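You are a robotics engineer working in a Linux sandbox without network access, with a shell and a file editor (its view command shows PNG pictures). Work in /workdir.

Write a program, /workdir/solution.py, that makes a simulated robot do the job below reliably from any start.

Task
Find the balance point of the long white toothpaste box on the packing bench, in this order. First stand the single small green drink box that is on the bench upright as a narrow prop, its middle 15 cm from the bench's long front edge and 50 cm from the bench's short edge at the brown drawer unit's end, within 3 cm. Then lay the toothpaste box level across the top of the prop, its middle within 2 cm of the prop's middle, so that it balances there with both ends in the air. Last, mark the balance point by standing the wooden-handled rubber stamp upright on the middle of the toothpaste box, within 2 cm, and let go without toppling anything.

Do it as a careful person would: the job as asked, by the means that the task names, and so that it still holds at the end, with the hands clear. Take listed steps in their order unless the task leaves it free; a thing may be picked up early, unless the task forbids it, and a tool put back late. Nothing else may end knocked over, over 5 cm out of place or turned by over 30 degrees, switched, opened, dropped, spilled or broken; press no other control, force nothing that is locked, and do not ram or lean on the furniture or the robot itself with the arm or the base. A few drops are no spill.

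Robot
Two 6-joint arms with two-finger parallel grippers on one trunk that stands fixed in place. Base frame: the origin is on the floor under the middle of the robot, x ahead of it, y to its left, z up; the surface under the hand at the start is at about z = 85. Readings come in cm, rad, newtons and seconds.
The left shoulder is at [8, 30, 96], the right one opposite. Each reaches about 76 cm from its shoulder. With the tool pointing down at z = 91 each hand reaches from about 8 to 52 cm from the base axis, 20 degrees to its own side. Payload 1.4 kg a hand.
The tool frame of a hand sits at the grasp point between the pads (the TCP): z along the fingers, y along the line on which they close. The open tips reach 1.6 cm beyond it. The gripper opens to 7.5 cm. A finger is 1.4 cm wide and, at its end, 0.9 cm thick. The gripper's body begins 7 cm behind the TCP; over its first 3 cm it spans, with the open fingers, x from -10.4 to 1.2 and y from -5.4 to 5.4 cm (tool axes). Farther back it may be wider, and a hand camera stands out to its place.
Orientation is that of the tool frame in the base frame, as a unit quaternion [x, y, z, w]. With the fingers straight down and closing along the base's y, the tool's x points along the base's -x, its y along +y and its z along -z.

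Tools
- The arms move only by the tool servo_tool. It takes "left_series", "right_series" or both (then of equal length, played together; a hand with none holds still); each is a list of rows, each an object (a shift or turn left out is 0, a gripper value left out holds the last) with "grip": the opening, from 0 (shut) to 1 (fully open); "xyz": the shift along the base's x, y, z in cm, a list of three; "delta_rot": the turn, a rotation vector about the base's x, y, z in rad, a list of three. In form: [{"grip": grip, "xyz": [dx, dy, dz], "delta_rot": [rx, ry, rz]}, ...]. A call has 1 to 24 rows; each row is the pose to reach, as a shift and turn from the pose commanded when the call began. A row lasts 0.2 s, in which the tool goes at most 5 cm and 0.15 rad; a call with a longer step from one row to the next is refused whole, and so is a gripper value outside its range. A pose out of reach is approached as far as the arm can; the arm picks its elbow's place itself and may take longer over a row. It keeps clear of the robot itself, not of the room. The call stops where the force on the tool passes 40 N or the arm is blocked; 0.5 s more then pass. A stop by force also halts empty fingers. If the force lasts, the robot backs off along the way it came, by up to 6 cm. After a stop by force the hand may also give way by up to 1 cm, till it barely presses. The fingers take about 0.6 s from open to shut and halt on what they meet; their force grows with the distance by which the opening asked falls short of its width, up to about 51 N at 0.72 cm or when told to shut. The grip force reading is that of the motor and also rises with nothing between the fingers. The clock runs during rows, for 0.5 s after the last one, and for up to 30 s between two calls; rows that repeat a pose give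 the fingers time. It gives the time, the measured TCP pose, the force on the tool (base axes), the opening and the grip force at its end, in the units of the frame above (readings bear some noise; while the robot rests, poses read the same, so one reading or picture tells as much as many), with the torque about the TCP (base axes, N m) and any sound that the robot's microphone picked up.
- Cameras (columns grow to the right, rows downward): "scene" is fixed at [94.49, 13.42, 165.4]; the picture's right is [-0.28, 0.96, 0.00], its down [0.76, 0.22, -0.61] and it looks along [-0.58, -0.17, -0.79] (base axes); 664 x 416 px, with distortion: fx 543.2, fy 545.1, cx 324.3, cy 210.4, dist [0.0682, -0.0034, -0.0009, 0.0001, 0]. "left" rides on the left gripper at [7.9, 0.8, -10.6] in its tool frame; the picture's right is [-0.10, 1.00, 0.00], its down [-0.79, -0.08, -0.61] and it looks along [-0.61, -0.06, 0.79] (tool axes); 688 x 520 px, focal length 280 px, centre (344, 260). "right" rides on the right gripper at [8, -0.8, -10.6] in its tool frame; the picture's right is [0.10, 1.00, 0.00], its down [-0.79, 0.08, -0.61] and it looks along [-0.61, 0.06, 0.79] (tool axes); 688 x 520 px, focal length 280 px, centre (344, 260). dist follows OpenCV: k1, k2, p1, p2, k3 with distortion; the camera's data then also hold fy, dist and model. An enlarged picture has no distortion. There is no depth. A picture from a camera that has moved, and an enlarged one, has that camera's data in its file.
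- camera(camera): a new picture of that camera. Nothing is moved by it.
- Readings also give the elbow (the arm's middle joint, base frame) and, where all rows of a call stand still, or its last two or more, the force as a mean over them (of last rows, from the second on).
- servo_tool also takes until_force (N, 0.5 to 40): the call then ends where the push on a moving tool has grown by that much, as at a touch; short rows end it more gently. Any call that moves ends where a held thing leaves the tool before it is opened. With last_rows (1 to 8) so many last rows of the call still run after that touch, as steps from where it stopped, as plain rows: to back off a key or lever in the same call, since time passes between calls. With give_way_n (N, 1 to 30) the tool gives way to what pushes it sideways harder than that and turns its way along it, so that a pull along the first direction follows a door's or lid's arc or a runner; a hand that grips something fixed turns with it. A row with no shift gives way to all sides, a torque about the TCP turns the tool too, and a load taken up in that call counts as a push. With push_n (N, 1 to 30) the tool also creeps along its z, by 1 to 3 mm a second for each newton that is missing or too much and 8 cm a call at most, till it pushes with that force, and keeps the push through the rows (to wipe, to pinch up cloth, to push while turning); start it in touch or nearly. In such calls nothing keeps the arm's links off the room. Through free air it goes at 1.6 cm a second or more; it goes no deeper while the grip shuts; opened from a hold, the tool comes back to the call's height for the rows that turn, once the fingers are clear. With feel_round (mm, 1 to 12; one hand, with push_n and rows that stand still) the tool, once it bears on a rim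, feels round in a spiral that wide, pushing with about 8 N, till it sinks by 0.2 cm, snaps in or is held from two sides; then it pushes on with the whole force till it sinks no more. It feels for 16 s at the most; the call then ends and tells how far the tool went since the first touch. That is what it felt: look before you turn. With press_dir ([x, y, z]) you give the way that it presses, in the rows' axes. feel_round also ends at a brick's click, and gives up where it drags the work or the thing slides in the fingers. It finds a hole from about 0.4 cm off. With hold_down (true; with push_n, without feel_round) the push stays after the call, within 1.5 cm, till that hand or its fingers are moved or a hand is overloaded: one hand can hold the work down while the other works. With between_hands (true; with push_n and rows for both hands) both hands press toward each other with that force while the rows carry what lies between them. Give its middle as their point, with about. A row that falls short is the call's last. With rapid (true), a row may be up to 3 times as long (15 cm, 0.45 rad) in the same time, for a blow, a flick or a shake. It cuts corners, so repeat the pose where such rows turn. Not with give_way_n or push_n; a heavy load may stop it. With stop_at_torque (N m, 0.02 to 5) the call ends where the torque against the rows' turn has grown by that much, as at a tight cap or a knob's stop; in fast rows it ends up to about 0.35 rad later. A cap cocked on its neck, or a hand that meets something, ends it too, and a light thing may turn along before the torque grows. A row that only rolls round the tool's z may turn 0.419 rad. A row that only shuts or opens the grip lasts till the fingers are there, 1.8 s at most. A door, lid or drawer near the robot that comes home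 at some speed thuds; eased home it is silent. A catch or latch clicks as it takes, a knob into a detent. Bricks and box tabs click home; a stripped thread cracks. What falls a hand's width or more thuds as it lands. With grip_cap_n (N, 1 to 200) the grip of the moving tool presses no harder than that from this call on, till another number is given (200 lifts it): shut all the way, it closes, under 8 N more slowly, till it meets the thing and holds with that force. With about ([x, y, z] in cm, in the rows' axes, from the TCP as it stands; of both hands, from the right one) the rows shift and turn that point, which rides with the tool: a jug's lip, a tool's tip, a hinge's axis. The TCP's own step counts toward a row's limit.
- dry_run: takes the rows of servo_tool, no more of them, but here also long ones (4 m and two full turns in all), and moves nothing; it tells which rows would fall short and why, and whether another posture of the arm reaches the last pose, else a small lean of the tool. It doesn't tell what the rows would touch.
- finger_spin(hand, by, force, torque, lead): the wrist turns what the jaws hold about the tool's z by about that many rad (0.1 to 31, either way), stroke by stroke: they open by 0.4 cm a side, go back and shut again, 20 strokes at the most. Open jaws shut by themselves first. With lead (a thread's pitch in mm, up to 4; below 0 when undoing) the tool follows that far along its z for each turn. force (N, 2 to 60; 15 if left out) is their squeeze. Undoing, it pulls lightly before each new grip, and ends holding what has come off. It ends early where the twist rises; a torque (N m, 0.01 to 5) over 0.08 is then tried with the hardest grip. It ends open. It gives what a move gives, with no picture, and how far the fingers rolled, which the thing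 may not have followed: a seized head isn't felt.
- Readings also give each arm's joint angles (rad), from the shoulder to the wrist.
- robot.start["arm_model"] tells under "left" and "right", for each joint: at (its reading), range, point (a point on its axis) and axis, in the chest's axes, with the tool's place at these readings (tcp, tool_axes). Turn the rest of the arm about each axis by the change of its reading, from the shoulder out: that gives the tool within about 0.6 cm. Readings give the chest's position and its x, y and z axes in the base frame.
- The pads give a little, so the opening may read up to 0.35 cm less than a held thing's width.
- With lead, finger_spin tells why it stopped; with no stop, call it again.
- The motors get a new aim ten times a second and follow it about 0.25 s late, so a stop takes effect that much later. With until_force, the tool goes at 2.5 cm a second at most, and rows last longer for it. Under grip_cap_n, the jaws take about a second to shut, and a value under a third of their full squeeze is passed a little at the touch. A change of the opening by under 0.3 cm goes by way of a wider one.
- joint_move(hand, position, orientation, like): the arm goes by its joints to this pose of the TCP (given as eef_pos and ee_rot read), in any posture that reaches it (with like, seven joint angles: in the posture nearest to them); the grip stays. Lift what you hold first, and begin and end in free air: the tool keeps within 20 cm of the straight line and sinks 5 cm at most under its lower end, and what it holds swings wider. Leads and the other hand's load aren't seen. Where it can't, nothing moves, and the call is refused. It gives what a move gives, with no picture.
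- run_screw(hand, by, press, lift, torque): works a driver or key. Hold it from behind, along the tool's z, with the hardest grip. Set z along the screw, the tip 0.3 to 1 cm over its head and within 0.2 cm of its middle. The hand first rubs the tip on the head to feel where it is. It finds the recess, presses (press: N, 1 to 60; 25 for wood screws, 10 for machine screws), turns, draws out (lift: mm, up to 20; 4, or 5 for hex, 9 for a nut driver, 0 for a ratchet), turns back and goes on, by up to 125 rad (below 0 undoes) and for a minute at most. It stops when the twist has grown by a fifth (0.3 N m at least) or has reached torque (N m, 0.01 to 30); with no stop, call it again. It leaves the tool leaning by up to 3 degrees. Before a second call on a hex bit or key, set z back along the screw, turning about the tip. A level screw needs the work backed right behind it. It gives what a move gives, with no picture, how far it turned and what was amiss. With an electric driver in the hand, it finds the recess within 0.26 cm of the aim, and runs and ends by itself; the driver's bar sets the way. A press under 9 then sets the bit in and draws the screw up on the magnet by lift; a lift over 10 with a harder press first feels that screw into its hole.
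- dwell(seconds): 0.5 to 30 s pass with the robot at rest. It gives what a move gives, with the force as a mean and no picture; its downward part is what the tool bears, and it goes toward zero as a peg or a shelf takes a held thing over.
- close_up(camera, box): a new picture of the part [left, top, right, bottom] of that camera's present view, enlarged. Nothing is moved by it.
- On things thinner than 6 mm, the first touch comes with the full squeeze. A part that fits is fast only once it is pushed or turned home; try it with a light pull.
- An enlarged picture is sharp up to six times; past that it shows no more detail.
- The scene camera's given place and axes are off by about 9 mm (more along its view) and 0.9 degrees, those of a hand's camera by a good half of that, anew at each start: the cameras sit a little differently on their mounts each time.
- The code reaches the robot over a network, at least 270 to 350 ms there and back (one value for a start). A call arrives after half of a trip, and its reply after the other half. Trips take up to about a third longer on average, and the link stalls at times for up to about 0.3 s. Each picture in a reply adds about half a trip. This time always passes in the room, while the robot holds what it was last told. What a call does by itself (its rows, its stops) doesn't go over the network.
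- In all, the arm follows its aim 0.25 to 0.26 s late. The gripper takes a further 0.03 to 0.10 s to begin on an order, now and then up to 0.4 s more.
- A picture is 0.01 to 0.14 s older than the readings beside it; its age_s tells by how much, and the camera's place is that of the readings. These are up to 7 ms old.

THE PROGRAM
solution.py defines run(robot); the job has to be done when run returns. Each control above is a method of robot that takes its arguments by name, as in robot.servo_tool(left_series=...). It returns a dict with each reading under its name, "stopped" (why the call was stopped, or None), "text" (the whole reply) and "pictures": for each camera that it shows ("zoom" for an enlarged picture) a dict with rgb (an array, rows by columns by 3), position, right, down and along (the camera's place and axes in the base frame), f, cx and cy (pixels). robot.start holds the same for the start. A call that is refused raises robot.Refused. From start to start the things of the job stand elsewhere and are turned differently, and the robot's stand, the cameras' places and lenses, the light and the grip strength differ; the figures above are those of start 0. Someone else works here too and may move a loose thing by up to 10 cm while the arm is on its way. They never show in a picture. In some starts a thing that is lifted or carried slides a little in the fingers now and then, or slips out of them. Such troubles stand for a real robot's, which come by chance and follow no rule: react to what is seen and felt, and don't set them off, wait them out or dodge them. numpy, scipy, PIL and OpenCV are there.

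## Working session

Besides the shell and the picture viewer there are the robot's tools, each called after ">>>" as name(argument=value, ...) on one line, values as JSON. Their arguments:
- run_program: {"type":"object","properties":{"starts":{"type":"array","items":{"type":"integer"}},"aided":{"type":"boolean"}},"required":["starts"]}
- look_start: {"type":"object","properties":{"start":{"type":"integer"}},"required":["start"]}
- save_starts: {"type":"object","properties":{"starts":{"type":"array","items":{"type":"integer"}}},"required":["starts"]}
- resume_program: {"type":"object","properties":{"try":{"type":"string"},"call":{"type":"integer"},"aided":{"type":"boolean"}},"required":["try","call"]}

Start 0 reads:
time: 0.0
left_eef_pos: [39.77, 30.06, 88.52]
left_ee_rot: [0.001, 1.0, -0.004, 0.002]
left_wrist_force: [0.5, 0.3, -0.2]
left_torque: [0.0, -0.01, -0.02]
left_gripper_width: 7.5
left_grasp_force: 0.1
left_joint angles: [-0.003, 0.466, 0.0, 1.627, 1.045, 1.564, -0.005]
left_elbow: [19.72, 30.28, 119.57]
right_eef_pos: [39.92, -29.97, 88.51]
right_ee_rot: [-0.002, 1.0, 0.003, 0.004]
right_wrist_force: [0.5, -0.4, -0.2]
right_torque: [0.0, 0.02, 0.01]
right_gripper_width: 7.48
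right_grasp_force: 0.1
right_joint angles: [-0.002, 0.466, 0.0, 1.627, 1.04, 1.566, -0.005]
right_elbow: [19.62, -30.15, 119.38]
chest position: [-0.0, 0.01, 96.01]
chest axes: [[1.0, 0.0, 0.0], [0.0, 1.0, 0.0], [0.0, 0.0, 1.0]]
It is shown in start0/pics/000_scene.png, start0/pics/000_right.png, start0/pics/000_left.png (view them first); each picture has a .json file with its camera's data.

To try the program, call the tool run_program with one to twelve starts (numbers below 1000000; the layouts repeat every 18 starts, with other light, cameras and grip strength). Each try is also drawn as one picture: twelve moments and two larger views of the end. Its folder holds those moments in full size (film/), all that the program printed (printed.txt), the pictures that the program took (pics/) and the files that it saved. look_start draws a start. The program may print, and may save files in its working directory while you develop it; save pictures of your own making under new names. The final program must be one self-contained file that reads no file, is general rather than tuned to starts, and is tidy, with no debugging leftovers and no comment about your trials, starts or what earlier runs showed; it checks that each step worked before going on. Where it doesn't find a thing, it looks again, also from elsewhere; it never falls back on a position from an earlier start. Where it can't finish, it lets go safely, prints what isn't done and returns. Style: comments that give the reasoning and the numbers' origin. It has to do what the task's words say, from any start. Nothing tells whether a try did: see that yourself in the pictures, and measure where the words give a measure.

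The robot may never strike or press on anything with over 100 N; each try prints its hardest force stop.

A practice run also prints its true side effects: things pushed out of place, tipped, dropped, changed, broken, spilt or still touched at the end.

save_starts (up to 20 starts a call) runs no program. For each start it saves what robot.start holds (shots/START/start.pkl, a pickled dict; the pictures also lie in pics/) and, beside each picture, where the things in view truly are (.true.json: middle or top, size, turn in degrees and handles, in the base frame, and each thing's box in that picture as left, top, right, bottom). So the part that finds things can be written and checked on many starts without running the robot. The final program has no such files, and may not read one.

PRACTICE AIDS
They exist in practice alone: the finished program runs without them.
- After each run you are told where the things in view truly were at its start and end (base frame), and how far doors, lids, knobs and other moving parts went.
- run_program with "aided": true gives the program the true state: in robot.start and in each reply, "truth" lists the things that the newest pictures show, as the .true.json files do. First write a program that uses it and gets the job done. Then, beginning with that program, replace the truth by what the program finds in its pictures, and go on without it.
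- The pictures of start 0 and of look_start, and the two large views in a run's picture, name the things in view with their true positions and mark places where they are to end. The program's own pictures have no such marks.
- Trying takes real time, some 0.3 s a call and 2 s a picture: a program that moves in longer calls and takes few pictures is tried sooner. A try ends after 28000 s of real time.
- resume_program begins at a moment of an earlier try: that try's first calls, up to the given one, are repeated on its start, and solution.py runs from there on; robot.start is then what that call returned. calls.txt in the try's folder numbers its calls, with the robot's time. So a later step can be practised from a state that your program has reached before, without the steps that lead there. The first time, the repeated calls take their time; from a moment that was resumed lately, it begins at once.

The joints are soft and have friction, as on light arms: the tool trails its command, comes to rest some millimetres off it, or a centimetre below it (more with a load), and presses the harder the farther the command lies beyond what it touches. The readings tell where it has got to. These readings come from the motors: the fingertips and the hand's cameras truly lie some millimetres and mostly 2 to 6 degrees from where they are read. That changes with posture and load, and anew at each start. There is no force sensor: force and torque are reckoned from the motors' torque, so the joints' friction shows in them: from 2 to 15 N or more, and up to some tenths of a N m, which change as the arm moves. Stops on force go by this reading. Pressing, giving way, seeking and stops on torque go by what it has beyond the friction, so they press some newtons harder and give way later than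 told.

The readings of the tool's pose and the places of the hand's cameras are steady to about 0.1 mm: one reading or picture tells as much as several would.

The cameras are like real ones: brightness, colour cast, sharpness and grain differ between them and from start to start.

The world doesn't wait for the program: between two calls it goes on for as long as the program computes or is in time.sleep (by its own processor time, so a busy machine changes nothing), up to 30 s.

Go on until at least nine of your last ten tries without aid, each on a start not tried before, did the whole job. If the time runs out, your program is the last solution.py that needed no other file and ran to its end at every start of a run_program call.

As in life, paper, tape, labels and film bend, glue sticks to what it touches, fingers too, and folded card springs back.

```bash
cd /workdir; ls -laR . | head -50; cat start0/pics/*.json; nproc; free -g; python3 -V; pip list 2>/dev/null
```

```text
.:
total 16
drwxr-xr-x  4 agent agent 4096 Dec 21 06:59 .
drwxr-xr-x 22 root  root  4096 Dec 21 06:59 ..
drwxr-xr-x  2 agent agent 4096 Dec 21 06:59 pics
drwxr-xr-x  3 agent agent 4096 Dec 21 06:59 start0

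./pics:
total 8
drwxr-xr-x 2 agent agent 4096 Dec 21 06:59 .
drwxr-xr-x 4 agent agent 4096 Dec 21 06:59 ..

./start0:
total 12
drwxr-xr-x 3 agent agent 4096 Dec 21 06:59 .
drwxr-xr-x 4 agent agent 4096 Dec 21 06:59 ..
drwxr-xr-x 2 agent agent 4096 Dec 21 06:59 pics

./start0/pics:
total 1116
drwxr-xr-x 2 agent agent   4096 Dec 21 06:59 .
drwxr-xr-x 3 agent agent   4096 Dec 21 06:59 ..
-rw-r--r-- 1 agent agent    191 Jan  1  1970 000_left.json
-rw-r--r-- 1 agent agent 382373 Jan  1  1970 000_left.png
-rw-r--r-- 1 agent agent    194 Jan  1  1970 000_right.json
-rw-r--r-- 1 agent agent 396728 Jan  1  1970 000_right.png
-rw-r--r-- 1 agent agent    274 Jan  1  1970 000_scene.json
-rw-r--r-- 1 agent agent 337050 Jan  1  1970 000_scene.png
{"position": [31.84, 30.96, 99.13], "right": [0.1, 0.995, -0.006], "down": [0.7847, -0.0752, 0.6153], "along": [0.6117, -0.0663, -0.7883], "f": 280.3, "cx": 344.0, "cy": 260.0, "age_s": 0.05}{"position": [31.83, -30.81, 99.02], "right": [-0.0999, 0.995, 0.0049], "down": [0.7813, 0.0754, 0.6197], "along": [0.6162, 0.0657, -0.7849], "f": 280.3, "cx": 344.0, "cy": 260.0, "age_s": 0.04}{"position": [94.49, 13.42, 165.4], "right": [-0.2805, 0.9599, 0.0], "down": [0.7627, 0.2229, -0.6072], "along": [-0.5828, -0.1703, -0.7946], "f": 543.2, "cx": 324.3, "cy": 210.4, "fy": 545.1, "dist": [0.0682, -0.0034, -0.0009, 0.0001, 0], "model": "radial", "age_s": 0.116}2
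               total        used        free      shared  buff/cache   available
Mem:               3           0           3           0           0           3
Swap:              0           0           0
Python 3.13.15
```

View /workdir/start0/pics/000_scene.png

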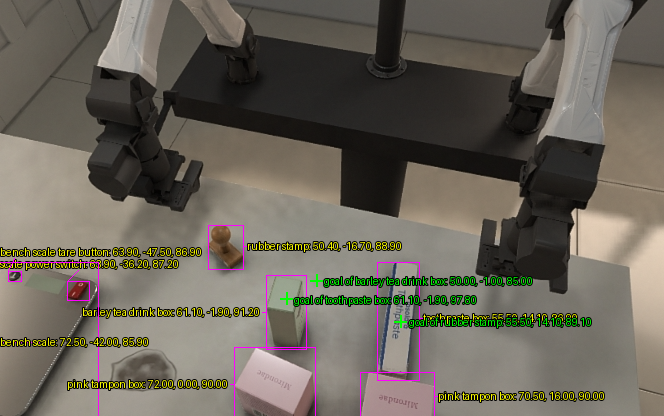

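View /workdir/start0/pics/000_left.png

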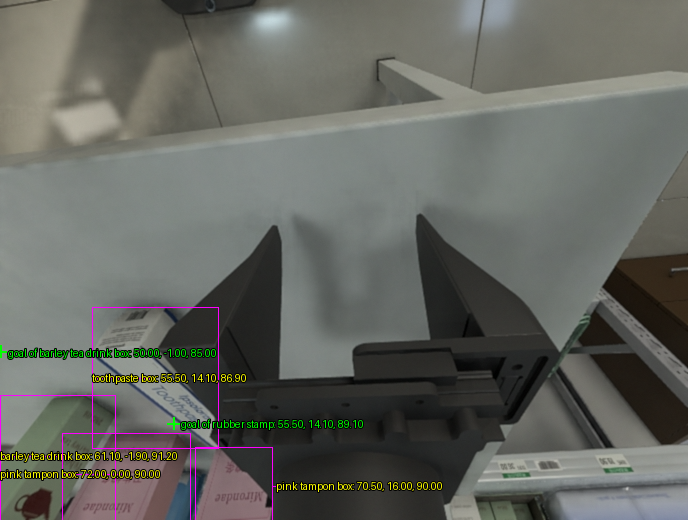

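View /workdir/start0/pics/000_right.png

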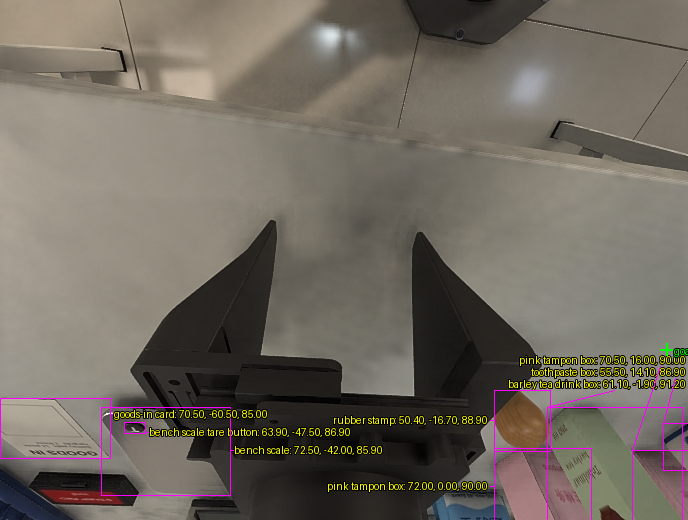

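>>> save_starts(starts=[0,1,2,3,4,5,6,7,8,9,10,11,12,13,14,15,16,17])

```text
shots/0: start.pkl, pics/000_scene.true.json, pics/000_right.true.json, pics/000_left.true.json
shots/1: start.pkl, pics/000_scene.true.json, pics/000_right.true.json, pics/000_left.true.json
shots/2: start.pkl, pics/000_scene.true.json, pics/000_right.true.json, pics/000_left.true.json
shots/3: start.pkl, pics/000_scene.true.json, pics/000_right.true.json, pics/000_left.true.json
shots/4: start.pkl, pics/000_scene.true.json, pics/000_right.true.json, pics/000_left.true.json
shots/5: start.pkl, pics/000_scene.true.json, pics/000_right.true.json, pics/000_left.true.json
shots/6: start.pkl, pics/000_scene.true.json, pics/000_right.true.json, pics/000_left.true.json
shots/7: start.pkl, pics/000_scene.true.json, pics/000_right.true.json, pics/000_left.true.json
shots/8: start.pkl, pics/000_scene.true.json, pics/000_right.true.json, pics/000_left.true.json
shots/9: start.pkl, pics/000_scene.true.json, pics/000_right.true.json, pics/000_left.true.json
shots/10: start.pkl, pics/000_scene.true.json, pics/000_right.true.json, pics/000_left.true.json
shots/11: start.pkl, pics/000_scene.true.json, pics/000_right.true.json, pics/000_left.true.json
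shots/12: start.pkl, pics/000_scene.true.json, pics/000_right.true.json, pics/000_left.true.json
shots/13: start.pkl, pics/000_scene.true.json, pics/000_right.true.json, pics/000_left.true.json
shots/14: start.pkl, pics/000_scene.true.json, pics/000_right.true.json, pics/000_left.true.json
shots/15: start.pkl, pics/000_scene.true.json, pics/000_right.true.json, pics/000_left.true.json
shots/16: start.pkl, pics/000_scene.true.json, pics/000_right.true.json, pics/000_left.true.json
shots/17: start.pkl, pics/000_scene.true.json, pics/000_right.true.json, pics/000_left.true.json
```

```bash
cd /workdir; ls -R shots | head -40; cat shots/0/pics/*.true.json; python3 -c "
import pickle
d=pickle.load(open('shots/0/start.pkl','rb'))
for k,v in d.items():
    if k!='pictures': print(k, repr(v))
for k,v in d['pictures'].items(): print(k,{a:(b if a!='rgb' else b.shape) for a,b in v.items()})
"; python3 -c "
import numpy, scipy, cv2, PIL; print(numpy.__version__, scipy.__version__, cv2.__version__, PIL.__version__)
import matplotlib"
```

```text
shots:
0
1
10
11
12
13
14
15
16
17
2
3
4
5
6
7
8
9

shots/0:
pics
start.pkl

shots/0/pics:
000_left.json
000_left.png
000_left.true.json
000_right.json
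000_right.png
000_right.true.json
000_scene.json
000_scene.png
000_scene.true.json

shots/1:
pics
start.pkl

shots/1/pics:
{"time_s": 0.0, "things": [{"name": "barley tea drink box", "centre": [61.1, -1.9, 91.2], "size": [5.3, 4.0, 12.5], "yaw": -176.0, "tilt": 0, "foot_top_z": [85.0, 97.5], "box": [0, 395, 115, 520]}, {"name": "packing bench", "top": [72.5, -26.0, 85.0], "size": [146.0, 71.0], "yaw": -90.0}, {"name": "toothpaste box", "centre": [55.5, 14.1, 86.9], "size": [18.5, 4.2, 3.8], "yaw": 4.0, "tilt": 0, "foot_top_z": [85.0, 88.8], "box": [92, 307, 218, 448]}, {"name": "rubber stamp", "centre": [50.4, -16.7, 88.9], "size": [6.2, 3.2, 7.8], "yaw": 60.0, "tilt": 0, "foot_top_z": [85.0, 92.8], "handles": [[50.4, -16.7, 91.1]]}, {"name": "scale power switch", "centre": [63.9, -36.2, 87.2], "handles": [[64.8, -36.2, 87.7]], "moves": "turns", "axis": [0.0, 1.0, 0.0], "pivot": [63.9, -36.2, 86.9], "now": -9.0, "shut_open": [-9.0, 9.0]}, {"name": "bench scale tare button", "centre": [63.9, -47.5, 86.9], "handles": [[63.9, -47.5, 87.1]], "moves": "slides", "axis": [0.0, 0.0, -1.0], "now": -0.0, "shut_open": [0.0, 0.2]}, {"name": "pink tampon box", "centre": [70.5, 16.0, 90.0], "size": [8.5, 5.8, 10.0], "yaw": -87.0, "tilt": 0, "foot_top_z": [85.0, 95.0], "box": [195, 447, 272, 520]}, {"name": "bench scale", "centre": [72.5, -42.0, 85.9], "size": [17.0, 22.0, 1.8], "yaw": -90.0, "tilt": 0, "foot_top_z": [85.0, 86.8]}, {"name": "goods-in card", "centre": [70.5, -60.5, 85.0], "size": [10.0, 14.0, 0.1], "yaw": -87.0, "tilt": 0, "foot_top_z": [85.0, 85.1]}, {"name": "pink tampon box", "centre": [72.0, 0.0, 90.0], "size": [8.5, 5.8, 10.0], "yaw": -99.0, "tilt": 0, "foot_top_z": [85.0, 95.0], "box": [62, 433, 190, 520]}]}{"time_s": 0.0, "things": [{"name": "barley tea drink box",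 "centre": [61.1, -1.9, 91.2], "size": [5.3, 4.0, 12.5], "yaw": -176.0, "tilt": 0, "foot_top_z": [85.0, 97.5], "box": [547, 407, 682, 520]}, {"name": "packing bench", "top": [72.5, -26.0, 85.0], "size": [146.0, 71.0], "yaw": -90.0}, {"name": "toothpaste box", "centre": [55.5, 14.1, 86.9], "size": [18.5, 4.2, 3.8], "yaw": 4.0, "tilt": 0, "foot_top_z": [85.0, 88.8], "box": [663, 423, 688, 470]}, {"name": "rubber stamp", "centre": [50.4, -16.7, 88.9], "size": [6.2, 3.2, 7.8], "yaw": 60.0, "tilt": 0, "foot_top_z": [85.0, 92.8], "handles": [[50.4, -16.7, 91.1]], "box": [494, 390, 550, 451]}, {"name": "scale power switch", "centre": [63.9, -36.2, 87.2], "handles": [[64.8, -36.2, 87.7]], "moves": "turns", "axis": [0.0, 1.0, 0.0], "pivot": [63.9, -36.2, 86.9], "now": -9.0, "shut_open": [-9.0, 9.0]}, {"name": "bench scale tare button", "centre": [63.9, -47.5, 86.9], "handles": [[63.9, -47.5, 87.1]], "moves": "slides", "axis": [0.0, 0.0, -1.0], "now": -0.0, "shut_open": [0.0, 0.2], "box": [124, 422, 145, 433]}, {"name": "pink tampon box", "centre": [70.5, 16.0, 90.0], "size": [8.5, 5.8, 10.0], "yaw": -87.0, "tilt": 0, "foot_top_z": [85.0, 95.0], "box": [632, 450, 688, 520]}, {"name": "bench scale", "centre": [72.5, -42.0, 85.9], "size": [17.0, 22.0, 1.8], "yaw": -90.0, "tilt": 0, "foot_top_z": [85.0, 86.8], "box": [101, 407, 230, 495]}, {"name": "goods-in card", "centre": [70.5, -60.5, 85.0], "size": [10.0, 14.0, 0.1], "yaw": -87.0, "tilt": 0, "foot_top_z": [85.0, 85.1], "box": [0, 398, 110, 458]}, {"name": "pink tampon box", "centre": [72.0, 0.0, 90.0], "size": [8.5, 5.8, 10.0], "yaw": -99.0, "tilt": 0, "foot_top_z": [85.0, 95.0], "box": [494, 448, 591, 520]}]}{"time_s": 0.0, "things": [{"name": "barley tea drink box", "centre": [61.1, -1.9, 91.2], "size": [5.3, 4.0, 12.5], "yaw":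 -176.0, "tilt": 0, "foot_top_z": [85.0, 97.5], "box": [266, 275, 306, 349]}, {"name": "packing bench", "top": [72.5, -26.0, 85.0], "size": [146.0, 71.0], "yaw": -90.0}, {"name": "toothpaste box", "centre": [55.5, 14.1, 86.9], "size": [18.5, 4.2, 3.8], "yaw": 4.0, "tilt": 0, "foot_top_z": [85.0, 88.8], "box": [377, 262, 419, 380]}, {"name": "rubber stamp", "centre": [50.4, -16.7, 88.9], "size": [6.2, 3.2, 7.8], "yaw": 60.0, "tilt": 0, "foot_top_z": [85.0, 92.8], "handles": [[50.4, -16.7, 91.1]], "box": [208, 225, 243, 269]}, {"name": "scale power switch", "centre": [63.9, -36.2, 87.2], "handles": [[64.8, -36.2, 87.7]], "moves": "turns", "axis": [0.0, 1.0, 0.0], "pivot": [63.9, -36.2, 86.9], "now": -9.0, "shut_open": [-9.0, 9.0], "box": [67, 281, 89, 300]}, {"name": "bench scale tare button", "centre": [63.9, -47.5, 86.9], "handles": [[63.9, -47.5, 87.1]], "moves": "slides", "axis": [0.0, 0.0, -1.0], "now": -0.0, "shut_open": [0.0, 0.2], "box": [8, 271, 21, 281]}, {"name": "pink tampon box", "centre": [70.5, 16.0, 90.0], "size": [8.5, 5.8, 10.0], "yaw": -87.0, "tilt": 0, "foot_top_z": [85.0, 95.0], "box": [360, 372, 434, 421]}, {"name": "bench scale", "centre": [72.5, -42.0, 85.9], "size": [17.0, 22.0, 1.8], "yaw": -90.0, "tilt": 0, "foot_top_z": [85.0, 86.8], "box": [-19, 262, 98, 420]}, {"name": "goods-in card", "centre": [70.5, -60.5, 85.0], "size": [10.0, 14.0, 0.1], "yaw": -87.0, "tilt": 0, "foot_top_z": [85.0, 85.1]}, {"name": "pink tampon box", "centre": [72.0, 0.0, 90.0], "size": [8.5, 5.8, 10.0], "yaw": -99.0, "tilt": 0, "foot_top_z": [85.0, 95.0], "box": [234, 347, 315, 421]}]}stopped None
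text 'time: 0.0\nleft_eef_pos: [39.77, 30.06, 88.52]\nleft_ee_rot: [0.001, 1.0, -0.004, 0.002]\nleft_wrist_force: [0.5, 0.3, -0.2]\nleft_torque: [0.0, -0.01, -0.02]\nleft_gripper_width: 7.5\nleft_grasp_force: 0.1\nleft_joint angles: [-0.003, 0.466, 0.0, 1.627, 1.045, 1.564, -0.005]\nleft_elbow: [19.72, 30.28, 119.57]\nright_eef_pos: [39.92, -29.97, 88.51]\nright_ee_rot: [-0.002, 1.0, 0.003, 0.004]\nright_wrist_force: [0.5, -0.4, -0.2]\nright_torque: [0.0, 0.02, 0.01]\nright_gripper_width: 7.48\nright_grasp_force: 0.1\nright_joint angles: [-0.002, 0.466, 0.0, 1.627, 1.04, 1.566, -0.005]\nright_elbow: [19.62, -30.15, 119.38]\nchest position: [-0.0, 0.01, 96.01]\nchest axes: [[1.0, 0.0, 0.0], [0.0, 1.0, 0.0], [0.0, 0.0, 1.0]]'
time 0.0
left_eef_pos [39.77, 30.06, 88.52]
left_ee_rot [0.001, 1.0, -0.004, 0.002]
left_wrist_force [0.5, 0.3, -0.2]
left_torque [0.0, -0.01, -0.02]
left_gripper_width 7.5
left_grasp_force 0.1
left_joint angles [-0.003, 0.466, 0.0, 1.627, 1.045, 1.564, -0.005]
left_elbow [19.72, 30.28, 119.57]
right_eef_pos [39.92, -29.97, 88.51]
right_ee_rot [-0.002, 1.0, 0.003, 0.004]
right_wrist_force [0.5, -0.4, -0.2]
right_torque [0.0, 0.02, 0.01]
right_gripper_width 7.48
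right_grasp_force 0.1
right_joint angles [-0.002, 0.466, 0.0, 1.627, 1.04, 1.566, -0.005]
right_elbow [19.62, -30.15, 119.38]
chest position [-0.0, 0.01, 96.01]
chest axes [[1.0, 0.0, 0.0], [0.0, 1.0, 0.0], [0.0, 0.0, 1.0]]
arm_model {'left': {'at': [-0.00419, 0.46635, 0.0, 1.62647, 1.04598, 1.56434, -0.00559], 'range': [[-2.58309, 3.01942], [-1.53589, 2.05949], [0.0, 0.0], [0.03491, 3.05433], [-1.53589, 1.53589], [0.03491, 3.10669], [-2.05949, 2.05949]], 'point': [[6.0, 30.0, -4.09], [8.0, 30.01, 0.0], [8.0, 30.01, 0.0], [19.87, 30.06, 23.58], [44.1, 30.16, 16.57], [48.07, 30.18, 9.18], [44.13, 30.14, 5.64]], 'axis': [[0.0, 0.0, -1.0], [-0.0042, 1.0, 0.0], [0.0, 0.0, 0.0], [-0.0042, 1.0, 0.0], [-0.0042, 1.0, 0.0], [1.0, 0.0042, 0.0029], [-0.0029, 0.0065, 1.0]], 'slides': [False, False, False, False, False, False, False], 'tcp': [39.77, 30.06, -7.48], 'tool_axes': [[-1.0, 0.0013, -0.0029], [0.0013, 1.0, -0.0065], [0.0029, -0.0065, -1.0]]}, 'right': {'at': [-0.00157, 0.4667, 0.0, 1.62577, 1.04074, 1.56486, -0.00489], 'range': [[-2.58309, 3.01942], [-1.53589, 2.05949], [0.0, 0.0], [0.03491, 3.05433], [-1.53589, 1.53589], [0.03491, 3.10669], [-2.05949, 2.05949]], 'point': [[6.0, -30.0, -4.09], [8.0, -30.0, 0.0], [8.0, -30.0, 0.0], [19.88, -30.02, 23.58], [44.11, -30.05, 16.57], [48.12, -30.06, 9.2], [44.2, -30.04, 5.64]], 'axis': [[0.0, 0.0, 1.0], [0.0015, 1.0, 0.0], [0.0, 0.0, 0.0], [0.0015, 1.0, 0.0], [0.0015, 1.0, 0.0], [-1.0, 0.0015, -0.0084], [0.0084, 0.0059, -0.9999]], 'slides': [False, False, False, False, False, False, False], 'tcp': [39.91, -29.97, -7.5], 'tool_axes': [[-1.0, -0.0033, -0.0084], [-0.0034, 1.0, 0.0058], [0.0084, 0.0059, -0.9999]]}}
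scene {'position': array([ 94.49,  13.42, 165.4 ]), 'right': array([-0.2805,  0.9599,  0.    ]), 'down': array([ 0.7627,  0.2229, -0.6072]), 'along': array([-0.5828, -0.1703, -0.7946]), 'f': 543.2, 'cx': 324.3, 'cy': 210.4, 'fy': 545.1, 'dist': array([ 0.0682, -0.0034, -0.0009,  0.0001,  0.    ]), 'model': 'radial', 'age_s': 0.116, 'rgb': (416, 664, 3)}
right {'position': array([ 31.83, -30.81,  99.02]), 'right': array([-0.0999,  0.995 ,  0.0049]), 'down': array([0.7813, 0.0754, 0.6197]), 'along': array([ 0.6162,  0.0657, -0.7849]), 'f': 280.3, 'cx': 344.0, 'cy': 260.0, 'age_s': 0.04, 'rgb': (520, 688, 3)}
left {'position': array([31.84, 30.96, 99.13]), 'right': array([ 0.1  ,  0.995, -0.006]), 'down': array([ 0.7847, -0.0752,  0.6153]), 'along': array([ 0.6117, -0.0663, -0.7883]), 'f': 280.3, 'cx': 344.0, 'cy': 260.0, 'age_s': 0.05, 'rgb': (520, 688, 3)}
2.3.5 1.16.1 4.12.0 12.3.0Traceback (most recent call last):
  File "<string>", line 3, in <module>
    import matplotlib
ModuleNotFoundError: No module named 'matplotlib'
```

```bash
cd /workdir; mkdir -p dev view; cat > dev/summ.py <<'E'
import json,pickle,sys,os
import numpy as np
from PIL import Image, ImageDraw
S=[int(a) for a in sys.argv[1:]]
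for s in S:
    d=pickle.load(open(f'shots/{s}/start.pkl','rb'))
    t=json.load(open(f'shots/{s}/pics/000_scene.true.json'))
    print('==',s,d['left_eef_pos'],d['right_eef_pos'],d['chest position'],d['pictures']['scene']['position'],d['pictures']['scene']['along'],d['pictures']['scene']['f'])
    for th in t['things']:
        if 'size' in th: print('   ',th['name'],th.get('centre',th.get('top')),th['size'],th['yaw'],th.get('tilt'),th.get('box'))
E
python3 dev/summ.py $(seq 0 17)
cat > dev/mont.py <<'E'
import pickle,sys
from PIL import Image, ImageDraw
cam=sys.argv[1]; out=sys.argv[2]
S=[int(a) for a in sys.argv[3:]]
ims=[]
for s in S:
    d=pickle.load(open(f'shots/{s}/start.pkl','rb'))
    im=Image.fromarray(d['pictures'][cam]['rgb']); ImageDraw.Draw(im).text((5,5),str(s),fill=(255,255,0)); ims.append(im)
w,h=ims[0].size
M=Image.new('RGB',(3*w,h*((len(ims)+2)//3)))
for i,im in enumerate(ims): M.paste(im,((i%3)*w,(i//3)*h))
M.save(out)
E
python3 dev/mont.py scene view/m1.png $(seq 0 8);python3 dev/mont.py scene view/m2.png $(seq 9 17)
```

```text
== 0 [39.77, 30.06, 88.52] [39.92, -29.97, 88.51] [-0.0, 0.01, 96.01] [ 94.49  13.42 165.4 ] [-0.5828 -0.1703 -0.7946] 543.2
    barley tea drink box [61.1, -1.9, 91.2] [5.3, 4.0, 12.5] -176.0 0 [266, 275, 306, 349]
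    packing bench [72.5, -26.0, 85.0] [146.0, 71.0] -90.0 None None
    toothpaste box [55.5, 14.1, 86.9] [18.5, 4.2, 3.8] 4.0 0 [377, 262, 419, 380]
    rubber stamp [50.4, -16.7, 88.9] [6.2, 3.2, 7.8] 60.0 0 [208, 225, 243, 269]
    pink tampon box [70.5, 16.0, 90.0] [8.5, 5.8, 10.0] -87.0 0 [360, 372, 434, 421]
    bench scale [72.5, -42.0, 85.9] [17.0, 22.0, 1.8] -90.0 0 [-19, 262, 98, 420]
    goods-in card [70.5, -60.5, 85.0] [10.0, 14.0, 0.1] -87.0 0 None
    pink tampon box [72.0, 0.0, 90.0] [8.5, 5.8, 10.0] -99.0 0 [234, 347, 315, 421]
== 1 [39.74, 30.06, 88.46] [39.42, -30.08, 88.43] [0.01, 0.0, 95.99] [ 48.11 -44.9  169.54] [-0.0971  0.5728 -0.8139] 545.8
    barley tea drink box [57.1, 2.4, 91.2] [5.3, 4.0, 12.5] 43.0 0 [398, 235, 447, 304]
    packing bench [67.5, -21.0, 85.0] [146.0, 71.0] -90.0 None None
    toothpaste box [52.4, 21.4, 86.9] [18.5, 4.2, 3.8] -46.0 0 [362, 158, 439, 235]
    rubber stamp [48.4, -15.8, 88.9] [6.2, 3.2, 7.8] 4.0 0 [333, 358, 374, 394]
    pink tampon box [65.5, 21.0, 90.0] [8.5, 5.8, 10.0] -87.0 0 [450, 157, 496, 229]
    bench scale [67.5, -37.0, 85.9] [17.0, 22.0, 1.8] -90.0 0 None
    yellow pad pack [74.0, 37.0, 90.4] [12.0, 7.7, 10.7] -76.0 0 [488, 95, 546, 174]
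    goods-in card [65.5, -55.5, 85.0] [10.0, 14.0, 0.1] -87.0 0 None
    pink tampon box [67.0, 5.0, 90.0] [8.5, 5.8, 10.0] -99.0 0 [453, 228, 509, 309]
    yellow pad pack [79.0, 19.0, 90.4] [12.0, 7.7, 10.7] -95.0 0 [520, 167, 579, 253]
== 2 [39.65, 29.99, 88.56] [30.76, -30.23, 88.46] [0.01, -0.02, 95.99] [ 88.89  72.47 185.5 ] [-0.3629 -0.6174 -0.6979] 549.0
    barley tea drink box [62.5, -17.2, 91.2] [5.3, 4.0, 12.5] -13.0 0 [210, 202, 240, 254]
    packing bench [72.5, -26.0, 85.0] [146.0, 71.0] -90.0 None None
    toothpaste box [55.2, 13.7, 86.9] [18.5, 4.2, 3.8] 162.0 0 [274, 301, 362, 341]
    rubber stamp [43.1, -25.1, 88.9] [6.2, 3.2, 7.8] 39.0 0 [275, 176, 294, 208]
    pink tampon box [70.5, 16.0, 90.0] [8.5, 5.8, 10.0] -87.0 0 [229, 317, 280, 392]
    yellow pad pack [79.0, 32.0, 90.4] [12.0, 7.7, 10.7] -76.0 0 [222, 406, 262, 421]
    bench scale [72.5, -42.0, 85.9] [17.0, 22.0, 1.8] -90.0 0 [105, 166, 204, 230]
    pink tampon box [72.0, 0.0, 90.0] [8.5, 5.8, 10.0] -99.0 0 [195, 266, 238, 333]
== 3 [39.83, 29.98, 88.64] [39.4, -30.23, 88.55] [0.01, -0.02, 96.0] [ 91.74  29.97 162.76] [-0.5532 -0.3465 -0.7576] 549.0
    barley tea drink box [63.9, -9.3, 91.2] [5.3, 4.0, 12.5] 52.0 0 [183, 267, 231, 345]
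    packing bench [72.5, -21.0, 85.0] [146.0, 71.0] -90.0 None None
    toothpaste box [56.9, 19.5, 86.9] [18.5, 4.2, 3.8] -69.0 0 [334, 349, 467, 408]
    rubber stamp [45.5, -21.6, 88.9] [6.2, 3.2, 7.8] 136.0 0 [207, 189, 243, 229]
    pink tampon box [70.5, 21.0, 90.0] [8.5, 5.8, 10.0] -87.0 0 [340, 411, 363, 421]
    bench scale [72.5, -37.0, 85.9] [17.0, 22.0, 1.8] -90.0 0 [-18, 223, 128, 363]
    yellow pad pack [79.0, 37.0, 90.4] [12.0, 7.7, 10.7] -76.0 0 None
    goods-in card [70.5, -55.5, 85.0] [10.0, 14.0, 0.1] -87.0 0 [-16, 201, 37, 266]
    pink tampon box [72.0, 5.0, 90.0] [8.5, 5.8, 10.0] -99.0 0 [209, 355, 292, 421]
== 4 [39.89, 30.04, 88.48] [39.34, -30.27, 88.42] [0.01, -0.01, 96.0] [ 92.27  25.19 163.86] [-0.5559 -0.3092 -0.7716] 549.0
    barley tea drink box [62.2, -8.1, 91.2] [5.3, 4.0, 12.5] 56.0 0 [192, 255, 240, 333]
    packing bench [72.5, -26.0, 85.0] [146.0, 71.0] -90.0 None None
    toothpaste box [55.1, 11.9, 86.9] [18.5, 4.2, 3.8] -162.0 0 [334, 271, 377, 395]
    rubber stamp [42.6, -12.9, 88.9] [6.2, 3.2, 7.8] -22.0 0 [245, 186, 282, 230]
    pink tampon box [70.5, 16.0, 90.0] [8.5, 5.8, 10.0] -87.0 0 [294, 380, 377, 421]
    bench scale [72.5, -42.0, 85.9] [17.0, 22.0, 1.8] -90.0 0 [-17, 207, 94, 348]
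    goods-in card [70.5, -60.5, 85.0] [10.0, 14.0, 0.1] -87.0 0 [-16, 200, -3, 216]
    pink tampon box [72.0, 0.0, 90.0] [8.5, 5.8, 10.0] -99.0 0 [181, 330, 266, 422]
== 5 [39.81, 30.03, 88.52] [39.67, -30.04, 88.48] [-0.0, 0.0, 95.99] [ 99.78 -26.24 148.32] [-0.7225  0.3973 -0.5658] 549.0
    barley tea drink box [54.7, -2.5, 91.2] [5.3, 4.0, 12.5] -121.0 0 [288, 305, 331, 391]
    toothpaste box [51.0, 21.2, 86.9] [18.5, 4.2, 3.8] -62.0 0 [393, 256, 464, 347]
    rubber stamp [36.4, -12.5, 88.9] [6.2, 3.2, 7.8] -74.0 0 [178, 281, 222, 334]
    pink tampon box [65.5, 21.0, 90.0] [8.5, 5.8, 10.0] -87.0 0 [454, 297, 545, 400]
    yellow pad pack [74.0, 37.0, 90.4] [12.0, 7.7, 10.7] -76.0 0 [586, 296, 667, 401]
    goods-in card [65.5, -55.5, 85.0] [10.0, 14.0, 0.1] -87.0 0 None
    pink tampon box [67.0, 5.0, 90.0] [8.5, 5.8, 10.0] -99.0 0 [367, 349, 456, 422]
    yellow pad pack [79.0, 19.0, 90.4] [12.0, 7.7, 10.7] -95.0 0 [519, 374, 630, 425]
== 6 [39.71, 29.91, 88.55] [39.79, -29.93, 88.43] [0.01, -0.01, 96.02] [ 79.96 -38.29 160.93] [-0.4852  0.4749 -0.7342] 533.8
    barley tea drink box [53.7, -16.5, 91.2] [5.3, 4.0, 12.5] 179.0 0 [290, 327, 339, 411]
    toothpaste box [51.0, 19.5, 86.9] [18.5, 4.2, 3.8] -32.0 0 [422, 193, 485, 285]
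    rubber stamp [43.3, -17.6, 88.9] [6.2, 3.2, 7.8] 69.0 0 [242, 317, 287, 363]
    pink tampon box [65.5, 21.0, 90.0] [8.5, 5.8, 10.0] -87.0 0 [498, 223, 575, 311]
    yellow pad pack [74.0, 37.0, 90.4] [12.0, 7.7, 10.7] -76.0 0 [598, 195, 666, 283]
    goods-in card [65.5, -55.5, 85.0] [10.0, 14.0, 0.1] -87.0 0 None
    pink tampon box [67.0, 5.0, 90.0] [8.5, 5.8, 10.0] -99.0 0 [445, 289, 531, 384]
    yellow pad pack [79.0, 19.0, 90.4] [12.0, 7.7, 10.7] -95.0 0 [567, 279, 666, 376]
== 7 [39.91, 29.82, 88.48] [30.57, -30.01, 88.43] [0.0, -0.01, 96.02] [105.34   8.19 156.76] [-0.7251 -0.1509 -0.6719] 549.0
    barley tea drink box [58.7, -21.9, 91.2] [5.3, 4.0, 12.5] -57.0 0 [152, 259, 206, 338]
    packing bench [72.5, -26.0, 85.0] [146.0, 71.0] -90.0 None None
    toothpaste box [51.7, 16.9, 86.9] [18.5, 4.2, 3.8] 172.0 0 [412, 270, 462, 381]
    rubber stamp [42.6, -24.7, 88.9] [6.2, 3.2, 7.8] 79.0 0 [187, 215, 225, 258]
    pink tampon box [70.5, 16.0, 90.0] [8.5, 5.8, 10.0] -87.0 0 [392, 381, 470, 422]
    yellow pad pack [79.0, 32.0, 90.4] [12.0, 7.7, 10.7] -76.0 0 None
    bench scale [72.5, -42.0, 85.9] [17.0, 22.0, 1.8] -90.0 0 [-19, 304, 103, 426]
    pink tampon box [72.0, 0.0, 90.0] [8.5, 5.8, 10.0] -99.0 0 [260, 363, 341, 421]
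== 8 [39.39, 29.76, 89.01] [39.77, -29.82, 88.45] [-0.02, 0.01, 96.0] [ 74.01 -46.04 160.63] [-0.383   0.6094 -0.6943] 549.0
    barley tea drink box [55.5, -6.6, 91.2] [5.3, 4.0, 12.5] 22.0 0 [347, 321, 392, 398]
    packing bench [67.5, -16.0, 85.0] [146.0, 71.0] -90.0 None None
    toothpaste box [53.7, 24.8, 86.9] [18.5, 4.2, 3.8] -60.0 0 [427, 198, 462, 285]
    rubber stamp [38.0, -2.4, 88.9] [6.2, 3.2, 7.8] 1.0 0 [267, 278, 307, 324]
    pink tampon box [65.5, 26.0, 90.0] [8.5, 5.8, 10.0] -87.0 0 [483, 208, 544, 287]
    bench scale [67.5, -32.0, 85.9] [17.0, 22.0, 1.8] -90.0 0 None
    goods-in card [65.5, -50.5, 85.0] [10.0, 14.0, 0.1] -87.0 0 None
    pink tampon box [67.0, 10.0, 90.0] [8.5, 5.8, 10.0] -99.0 0 [451, 272, 528, 367]
    yellow pad pack [74.0, 42.0, 90.4] [12.0, 7.7, 10.7] -76.0 0 [561, 169, 622, 254]
    yellow pad pack [79.0, 24.0, 90.4] [12.0, 7.7, 10.7] -95.0 0 [556, 246, 638, 337]
== 9 [39.84, 29.75, 88.63] [39.94, -30.01, 88.5] [0.0, 0.0, 96.0] [100.39 -79.47 164.58] [-0.4676  0.7069 -0.5306] 549.0
    barley tea drink box [59.5, -11.0, 91.2] [5.3, 4.0, 12.5] -136.0 0 [325, 277, 357, 341]
    packing bench [72.5, -16.0, 85.0] [146.0, 71.0] -90.0 None None
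    toothpaste box [55.4, 23.6, 86.9] [18.5, 4.2, 3.8] -137.0 0 [362, 222, 439, 250]
    rubber stamp [51.0, -9.9, 88.9] [6.2, 3.2, 7.8] -22.0 0 [295, 283, 322, 324]
    pink tampon box [70.5, 26.0, 90.0] [8.5, 5.8, 10.0] -87.0 0 [446, 210, 485, 271]
    bench scale [72.5, -32.0, 85.9] [17.0, 22.0, 1.8] -90.0 0 [273, 376, 403, 421]
    goods-in card [70.5, -50.5, 85.0] [10.0, 14.0, 0.1] -87.0 0 None
    pink tampon box [72.0, 10.0, 90.0] [8.5, 5.8, 10.0] -99.0 0 [418, 246, 469, 314]
    yellow pad pack [79.0, 42.0, 90.4] [12.0, 7.7, 10.7] -76.0 0 [503, 189, 542, 243]
    yellow pad pack [84.0, 24.0, 90.4] [12.0, 7.7, 10.7] -95.0 0 [495, 232, 548, 296]
== 10 [39.67, 30.26, 88.57] [39.78, -30.11, 88.45] [0.01, 0.01, 96.02] [ 60.23 -46.39 165.48] [-0.2646  0.6111 -0.746 ] 549.0
    barley tea drink box [52.7, 3.2, 91.2] [5.3, 4.0, 12.5] -6.0 0 [392, 251, 439, 324]
    toothpaste box [46.3, 24.9, 86.9] [18.5, 4.2, 3.8] 45.0 0 [366, 177, 461, 229]
    rubber stamp [41.8, -10.0, 88.9] [6.2, 3.2, 7.8] 116.0 0 [307, 322, 329, 370]
    pink tampon box [65.5, 26.0, 90.0] [8.5, 5.8, 10.0] -87.0 0 [494, 178, 548, 252]
    bench scale [67.5, -32.0, 85.9] [17.0, 22.0, 1.8] -90.0 0 None
    goods-in card [65.5, -50.5, 85.0] [10.0, 14.0, 0.1] -87.0 0 None
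    pink tampon box [67.0, 10.0, 90.0] [8.5, 5.8, 10.0] -99.0 0 [479, 246, 548, 334]
    yellow pad pack [74.0, 42.0, 90.4] [12.0, 7.7, 10.7] -76.0 0 [555, 129, 615, 210]
    yellow pad pack [79.0, 24.0, 90.4] [12.0, 7.7, 10.7] -95.0 0 [567, 204, 639, 291]
== 11 [39.78, 30.29, 88.6] [39.79, -30.31, 88.45] [0.01, 0.01, 96.01] [ 84.8   -6.52 169.8 ] [-0.554   0.1228 -0.8234] 549.0
    barley tea drink box [53.7, -11.8, 91.2] [5.3, 4.0, 12.5] -118.0 0 [218, 317, 270, 380]
    toothpaste box [50.1, 17.2, 86.9] [18.5, 4.2, 3.8] 176.0 0 [395, 248, 448, 359]
    rubber stamp [33.2, -14.8, 88.9] [6.2, 3.2, 7.8] 140.0 0 [200, 230, 233, 274]
    pink tampon box [65.5, 21.0, 90.0] [8.5, 5.8, 10.0] -87.0 0 [440, 342, 528, 419]
    bench scale [67.5, -37.0, 85.9] [17.0, 22.0, 1.8] -90.0 0 [62, 407, 141, 424]
    yellow pad pack [74.0, 37.0, 90.4] [12.0, 7.7, 10.7] -76.0 0 [565, 372, 668, 426]
    goods-in card [65.5, -55.5, 85.0] [10.0, 14.0, 0.1] -87.0 0 None
    pink tampon box [67.0, 5.0, 90.0] [8.5, 5.8, 10.0] -99.0 0 [345, 382, 415, 421]
== 12 [39.6, 30.01, 88.62] [39.83, -30.26, 88.46] [-0.01, 0.0, 95.99] [ 99.55  12.37 159.79] [-0.688  -0.1466 -0.7107] 549.0
    barley tea drink box [59.9, -10.2, 91.2] [5.3, 4.0, 12.5] -177.0 0 [207, 291, 255, 373]
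    packing bench [72.5, -26.0, 85.0] [146.0, 71.0] -90.0 None None
    toothpaste box [52.5, 13.5, 86.9] [18.5, 4.2, 3.8] 120.0 0 [340, 304, 463, 371]
    rubber stamp [37.7, -15.7, 88.9] [6.2, 3.2, 7.8] 60.0 0 [231, 209, 266, 254]
    pink tampon box [70.5, 16.0, 90.0] [8.5, 5.8, 10.0] -87.0 0 [374, 405, 447, 421]
    bench scale [72.5, -42.0, 85.9] [17.0, 22.0, 1.8] -90.0 0 [-19, 313, 82, 426]
    goods-in card [70.5, -60.5, 85.0] [10.0, 14.0, 0.1] -87.0 0 None
    pink tampon box [72.0, 0.0, 90.0] [8.5, 5.8, 10.0] -99.0 0 [235, 385, 317, 421]
== 13 [30.27, 30.19, 89.12] [39.64, -30.13, 88.41] [0.01, 0.01, 96.02] [ 86.99  30.89 162.96] [-0.5697 -0.2555 -0.7811] 517.9
    barley tea drink box [55.9, 2.1, 91.2] [5.3, 4.0, 12.5] -156.0 0 [216, 253, 255, 322]
    packing bench [67.5, -16.0, 85.0] [146.0, 71.0] -90.0 None None
    toothpaste box [50.7, 26.8, 86.9] [18.5, 4.2, 3.8] -154.0 0 [376, 276, 416, 397]
    rubber stamp [35.1, -1.5, 88.9] [6.2, 3.2, 7.8] -48.0 0 [262, 180, 297, 218]
    bench scale [67.5, -32.0, 85.9] [17.0, 22.0, 1.8] -90.0 0 [-19, 222, 105, 363]
    goods-in card [65.5, -50.5, 85.0] [10.0, 14.0, 0.1] -87.0 0 [-17, 214, 4, 243]
    pink tampon box [65.5, 26.0, 90.0] [8.5, 5.8, 10.0] -87.0 0 [318, 371, 395, 421]
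    pink tampon box [67.0, 10.0, 90.0] [8.5, 5.8, 10.0] -99.0 0 [204, 330, 284, 422]
== 14 [30.57, 29.98, 88.46] [39.69, -30.3, 88.43] [0.0, -0.01, 96.0] [ 96.91 -11.92 160.19] [-0.6721  0.2934 -0.6798] 549.0
    barley tea drink box [54.4, 4.3, 91.2] [5.3, 4.0, 12.5] 97.0 0 [282, 321, 329, 404]
    packing bench [67.5, -16.0, 85.0] [146.0, 71.0] -90.0 None None
    toothpaste box [47.5, 26.4, 86.9] [18.5, 4.2, 3.8] -71.0 0 [366, 259, 454, 343]
    rubber stamp [41.2, -2.2, 88.9] [6.2, 3.2, 7.8] -151.0 0 [220, 301, 259, 349]
    bench scale [67.5, -32.0, 85.9] [17.0, 22.0, 1.8] -90.0 0 None
    goods-in card [65.5, -50.5, 85.0] [10.0, 14.0, 0.1] -87.0 0 None
    pink tampon box [65.5, 26.0, 90.0] [8.5, 5.8, 10.0] -87.0 0 [435, 330, 522, 422]
    pink tampon box [67.0, 10.0, 90.0] [8.5, 5.8, 10.0] -99.0 0 [346, 382, 425, 421]
== 15 [39.79, 29.98, 88.6] [39.93, -30.08, 88.5] [-0.0, 0.01, 96.01] [ 83.72  24.92 164.12] [-0.5671 -0.2906 -0.7707] 549.0
    barley tea drink box [52.5, -4.4, 91.2] [5.3, 4.0, 12.5] -137.0 0 [221, 251, 264, 329]
    packing bench [67.5, -26.0, 85.0] [146.0, 71.0] -90.0 None None
    toothpaste box [47.5, 12.1, 86.9] [18.5, 4.2, 3.8] -140.0 0 [331, 266, 388, 389]
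    rubber stamp [41.5, -9.5, 88.9] [6.2, 3.2, 7.8] -69.0 0 [237, 217, 276, 255]
    pink tampon box [65.5, 16.0, 90.0] [8.5, 5.8, 10.0] -87.0 0 [291, 394, 364, 421]
    bench scale [67.5, -42.0, 85.9] [17.0, 22.0, 1.8] -90.0 0 [-18, 222, 79, 361]
    goods-in card [65.5, -60.5, 85.0] [10.0, 14.0, 0.1] -87.0 0 None
    pink tampon box [67.0, 0.0, 90.0] [8.5, 5.8, 10.0] -99.0 0 [165, 345, 256, 422]
    yellow pad pack [79.0, 14.0, 90.4] [12.0, 7.7, 10.7] -95.0 0 None
== 16 [39.62, 30.04, 88.76] [39.66, -30.1, 88.44] [0.02, -0.01, 96.02] [ 80.77 -40.47 161.42] [-0.4397  0.5501 -0.71  ] 549.0
    barley tea drink box [59.8, -5.3, 91.2] [5.3, 4.0, 12.5] 125.0 0 [352, 312, 386, 392]
    toothpaste box [51.9, 25.2, 86.9] [18.5, 4.2, 3.8] 62.0 0 [379, 200, 478, 255]
    rubber stamp [37.1, -2.9, 88.9] [6.2, 3.2, 7.8] 10.0 0 [247, 255, 287, 300]
    pink tampon box [65.5, 26.0, 90.0] [8.5, 5.8, 10.0] -87.0 0 [472, 206, 537, 291]
    bench scale [67.5, -32.0, 85.9] [17.0, 22.0, 1.8] -90.0 0 None
    goods-in card [65.5, -50.5, 85.0] [10.0, 14.0, 0.1] -87.0 0 None
    pink tampon box [67.0, 10.0, 90.0] [8.5, 5.8, 10.0] -99.0 0 [428, 269, 505, 361]
    yellow pad pack [74.0, 42.0, 90.4] [12.0, 7.7, 10.7] -76.0 0 [559, 175, 623, 255]
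    yellow pad pack [79.0, 24.0, 90.4] [12.0, 7.7, 10.7] -95.0 0 [537, 252, 623, 341]
== 17 [39.69, 30.02, 88.53] [39.77, -30.09, 88.44] [0.01, 0.0, 96.0] [ 39.57 -50.74 165.57] [ 0.079   0.6364 -0.7673] 549.0
    barley tea drink box [59.2, -19.0, 91.2] [5.3, 4.0, 12.5] 105.0 0 [406, 323, 460, 399]
    packing bench [72.5, -26.0, 85.0] [146.0, 71.0] -90.0 None None
    toothpaste box [54.7, 15.0, 86.9] [18.5, 4.2, 3.8] -130.0 0 [327, 169, 396, 249]
    rubber stamp [48.4, -12.5, 88.9] [6.2, 3.2, 7.8] 148.0 0 [328, 319, 371, 356]
    pink tampon box [70.5, 16.0, 90.0] [8.5, 5.8, 10.0] -87.0 0 [422, 149, 474, 222]
    yellow pad pack [79.0, 32.0, 90.4] [12.0, 7.7, 10.7] -76.0 0 [441, 88, 498, 161]
    goods-in card [70.5, -60.5, 85.0] [10.0, 14.0, 0.1] -87.0 0 None
    pink tampon box [72.0, 0.0, 90.0] [8.5, 5.8, 10.0] -99.0 0 [453, 215, 507, 292]
```

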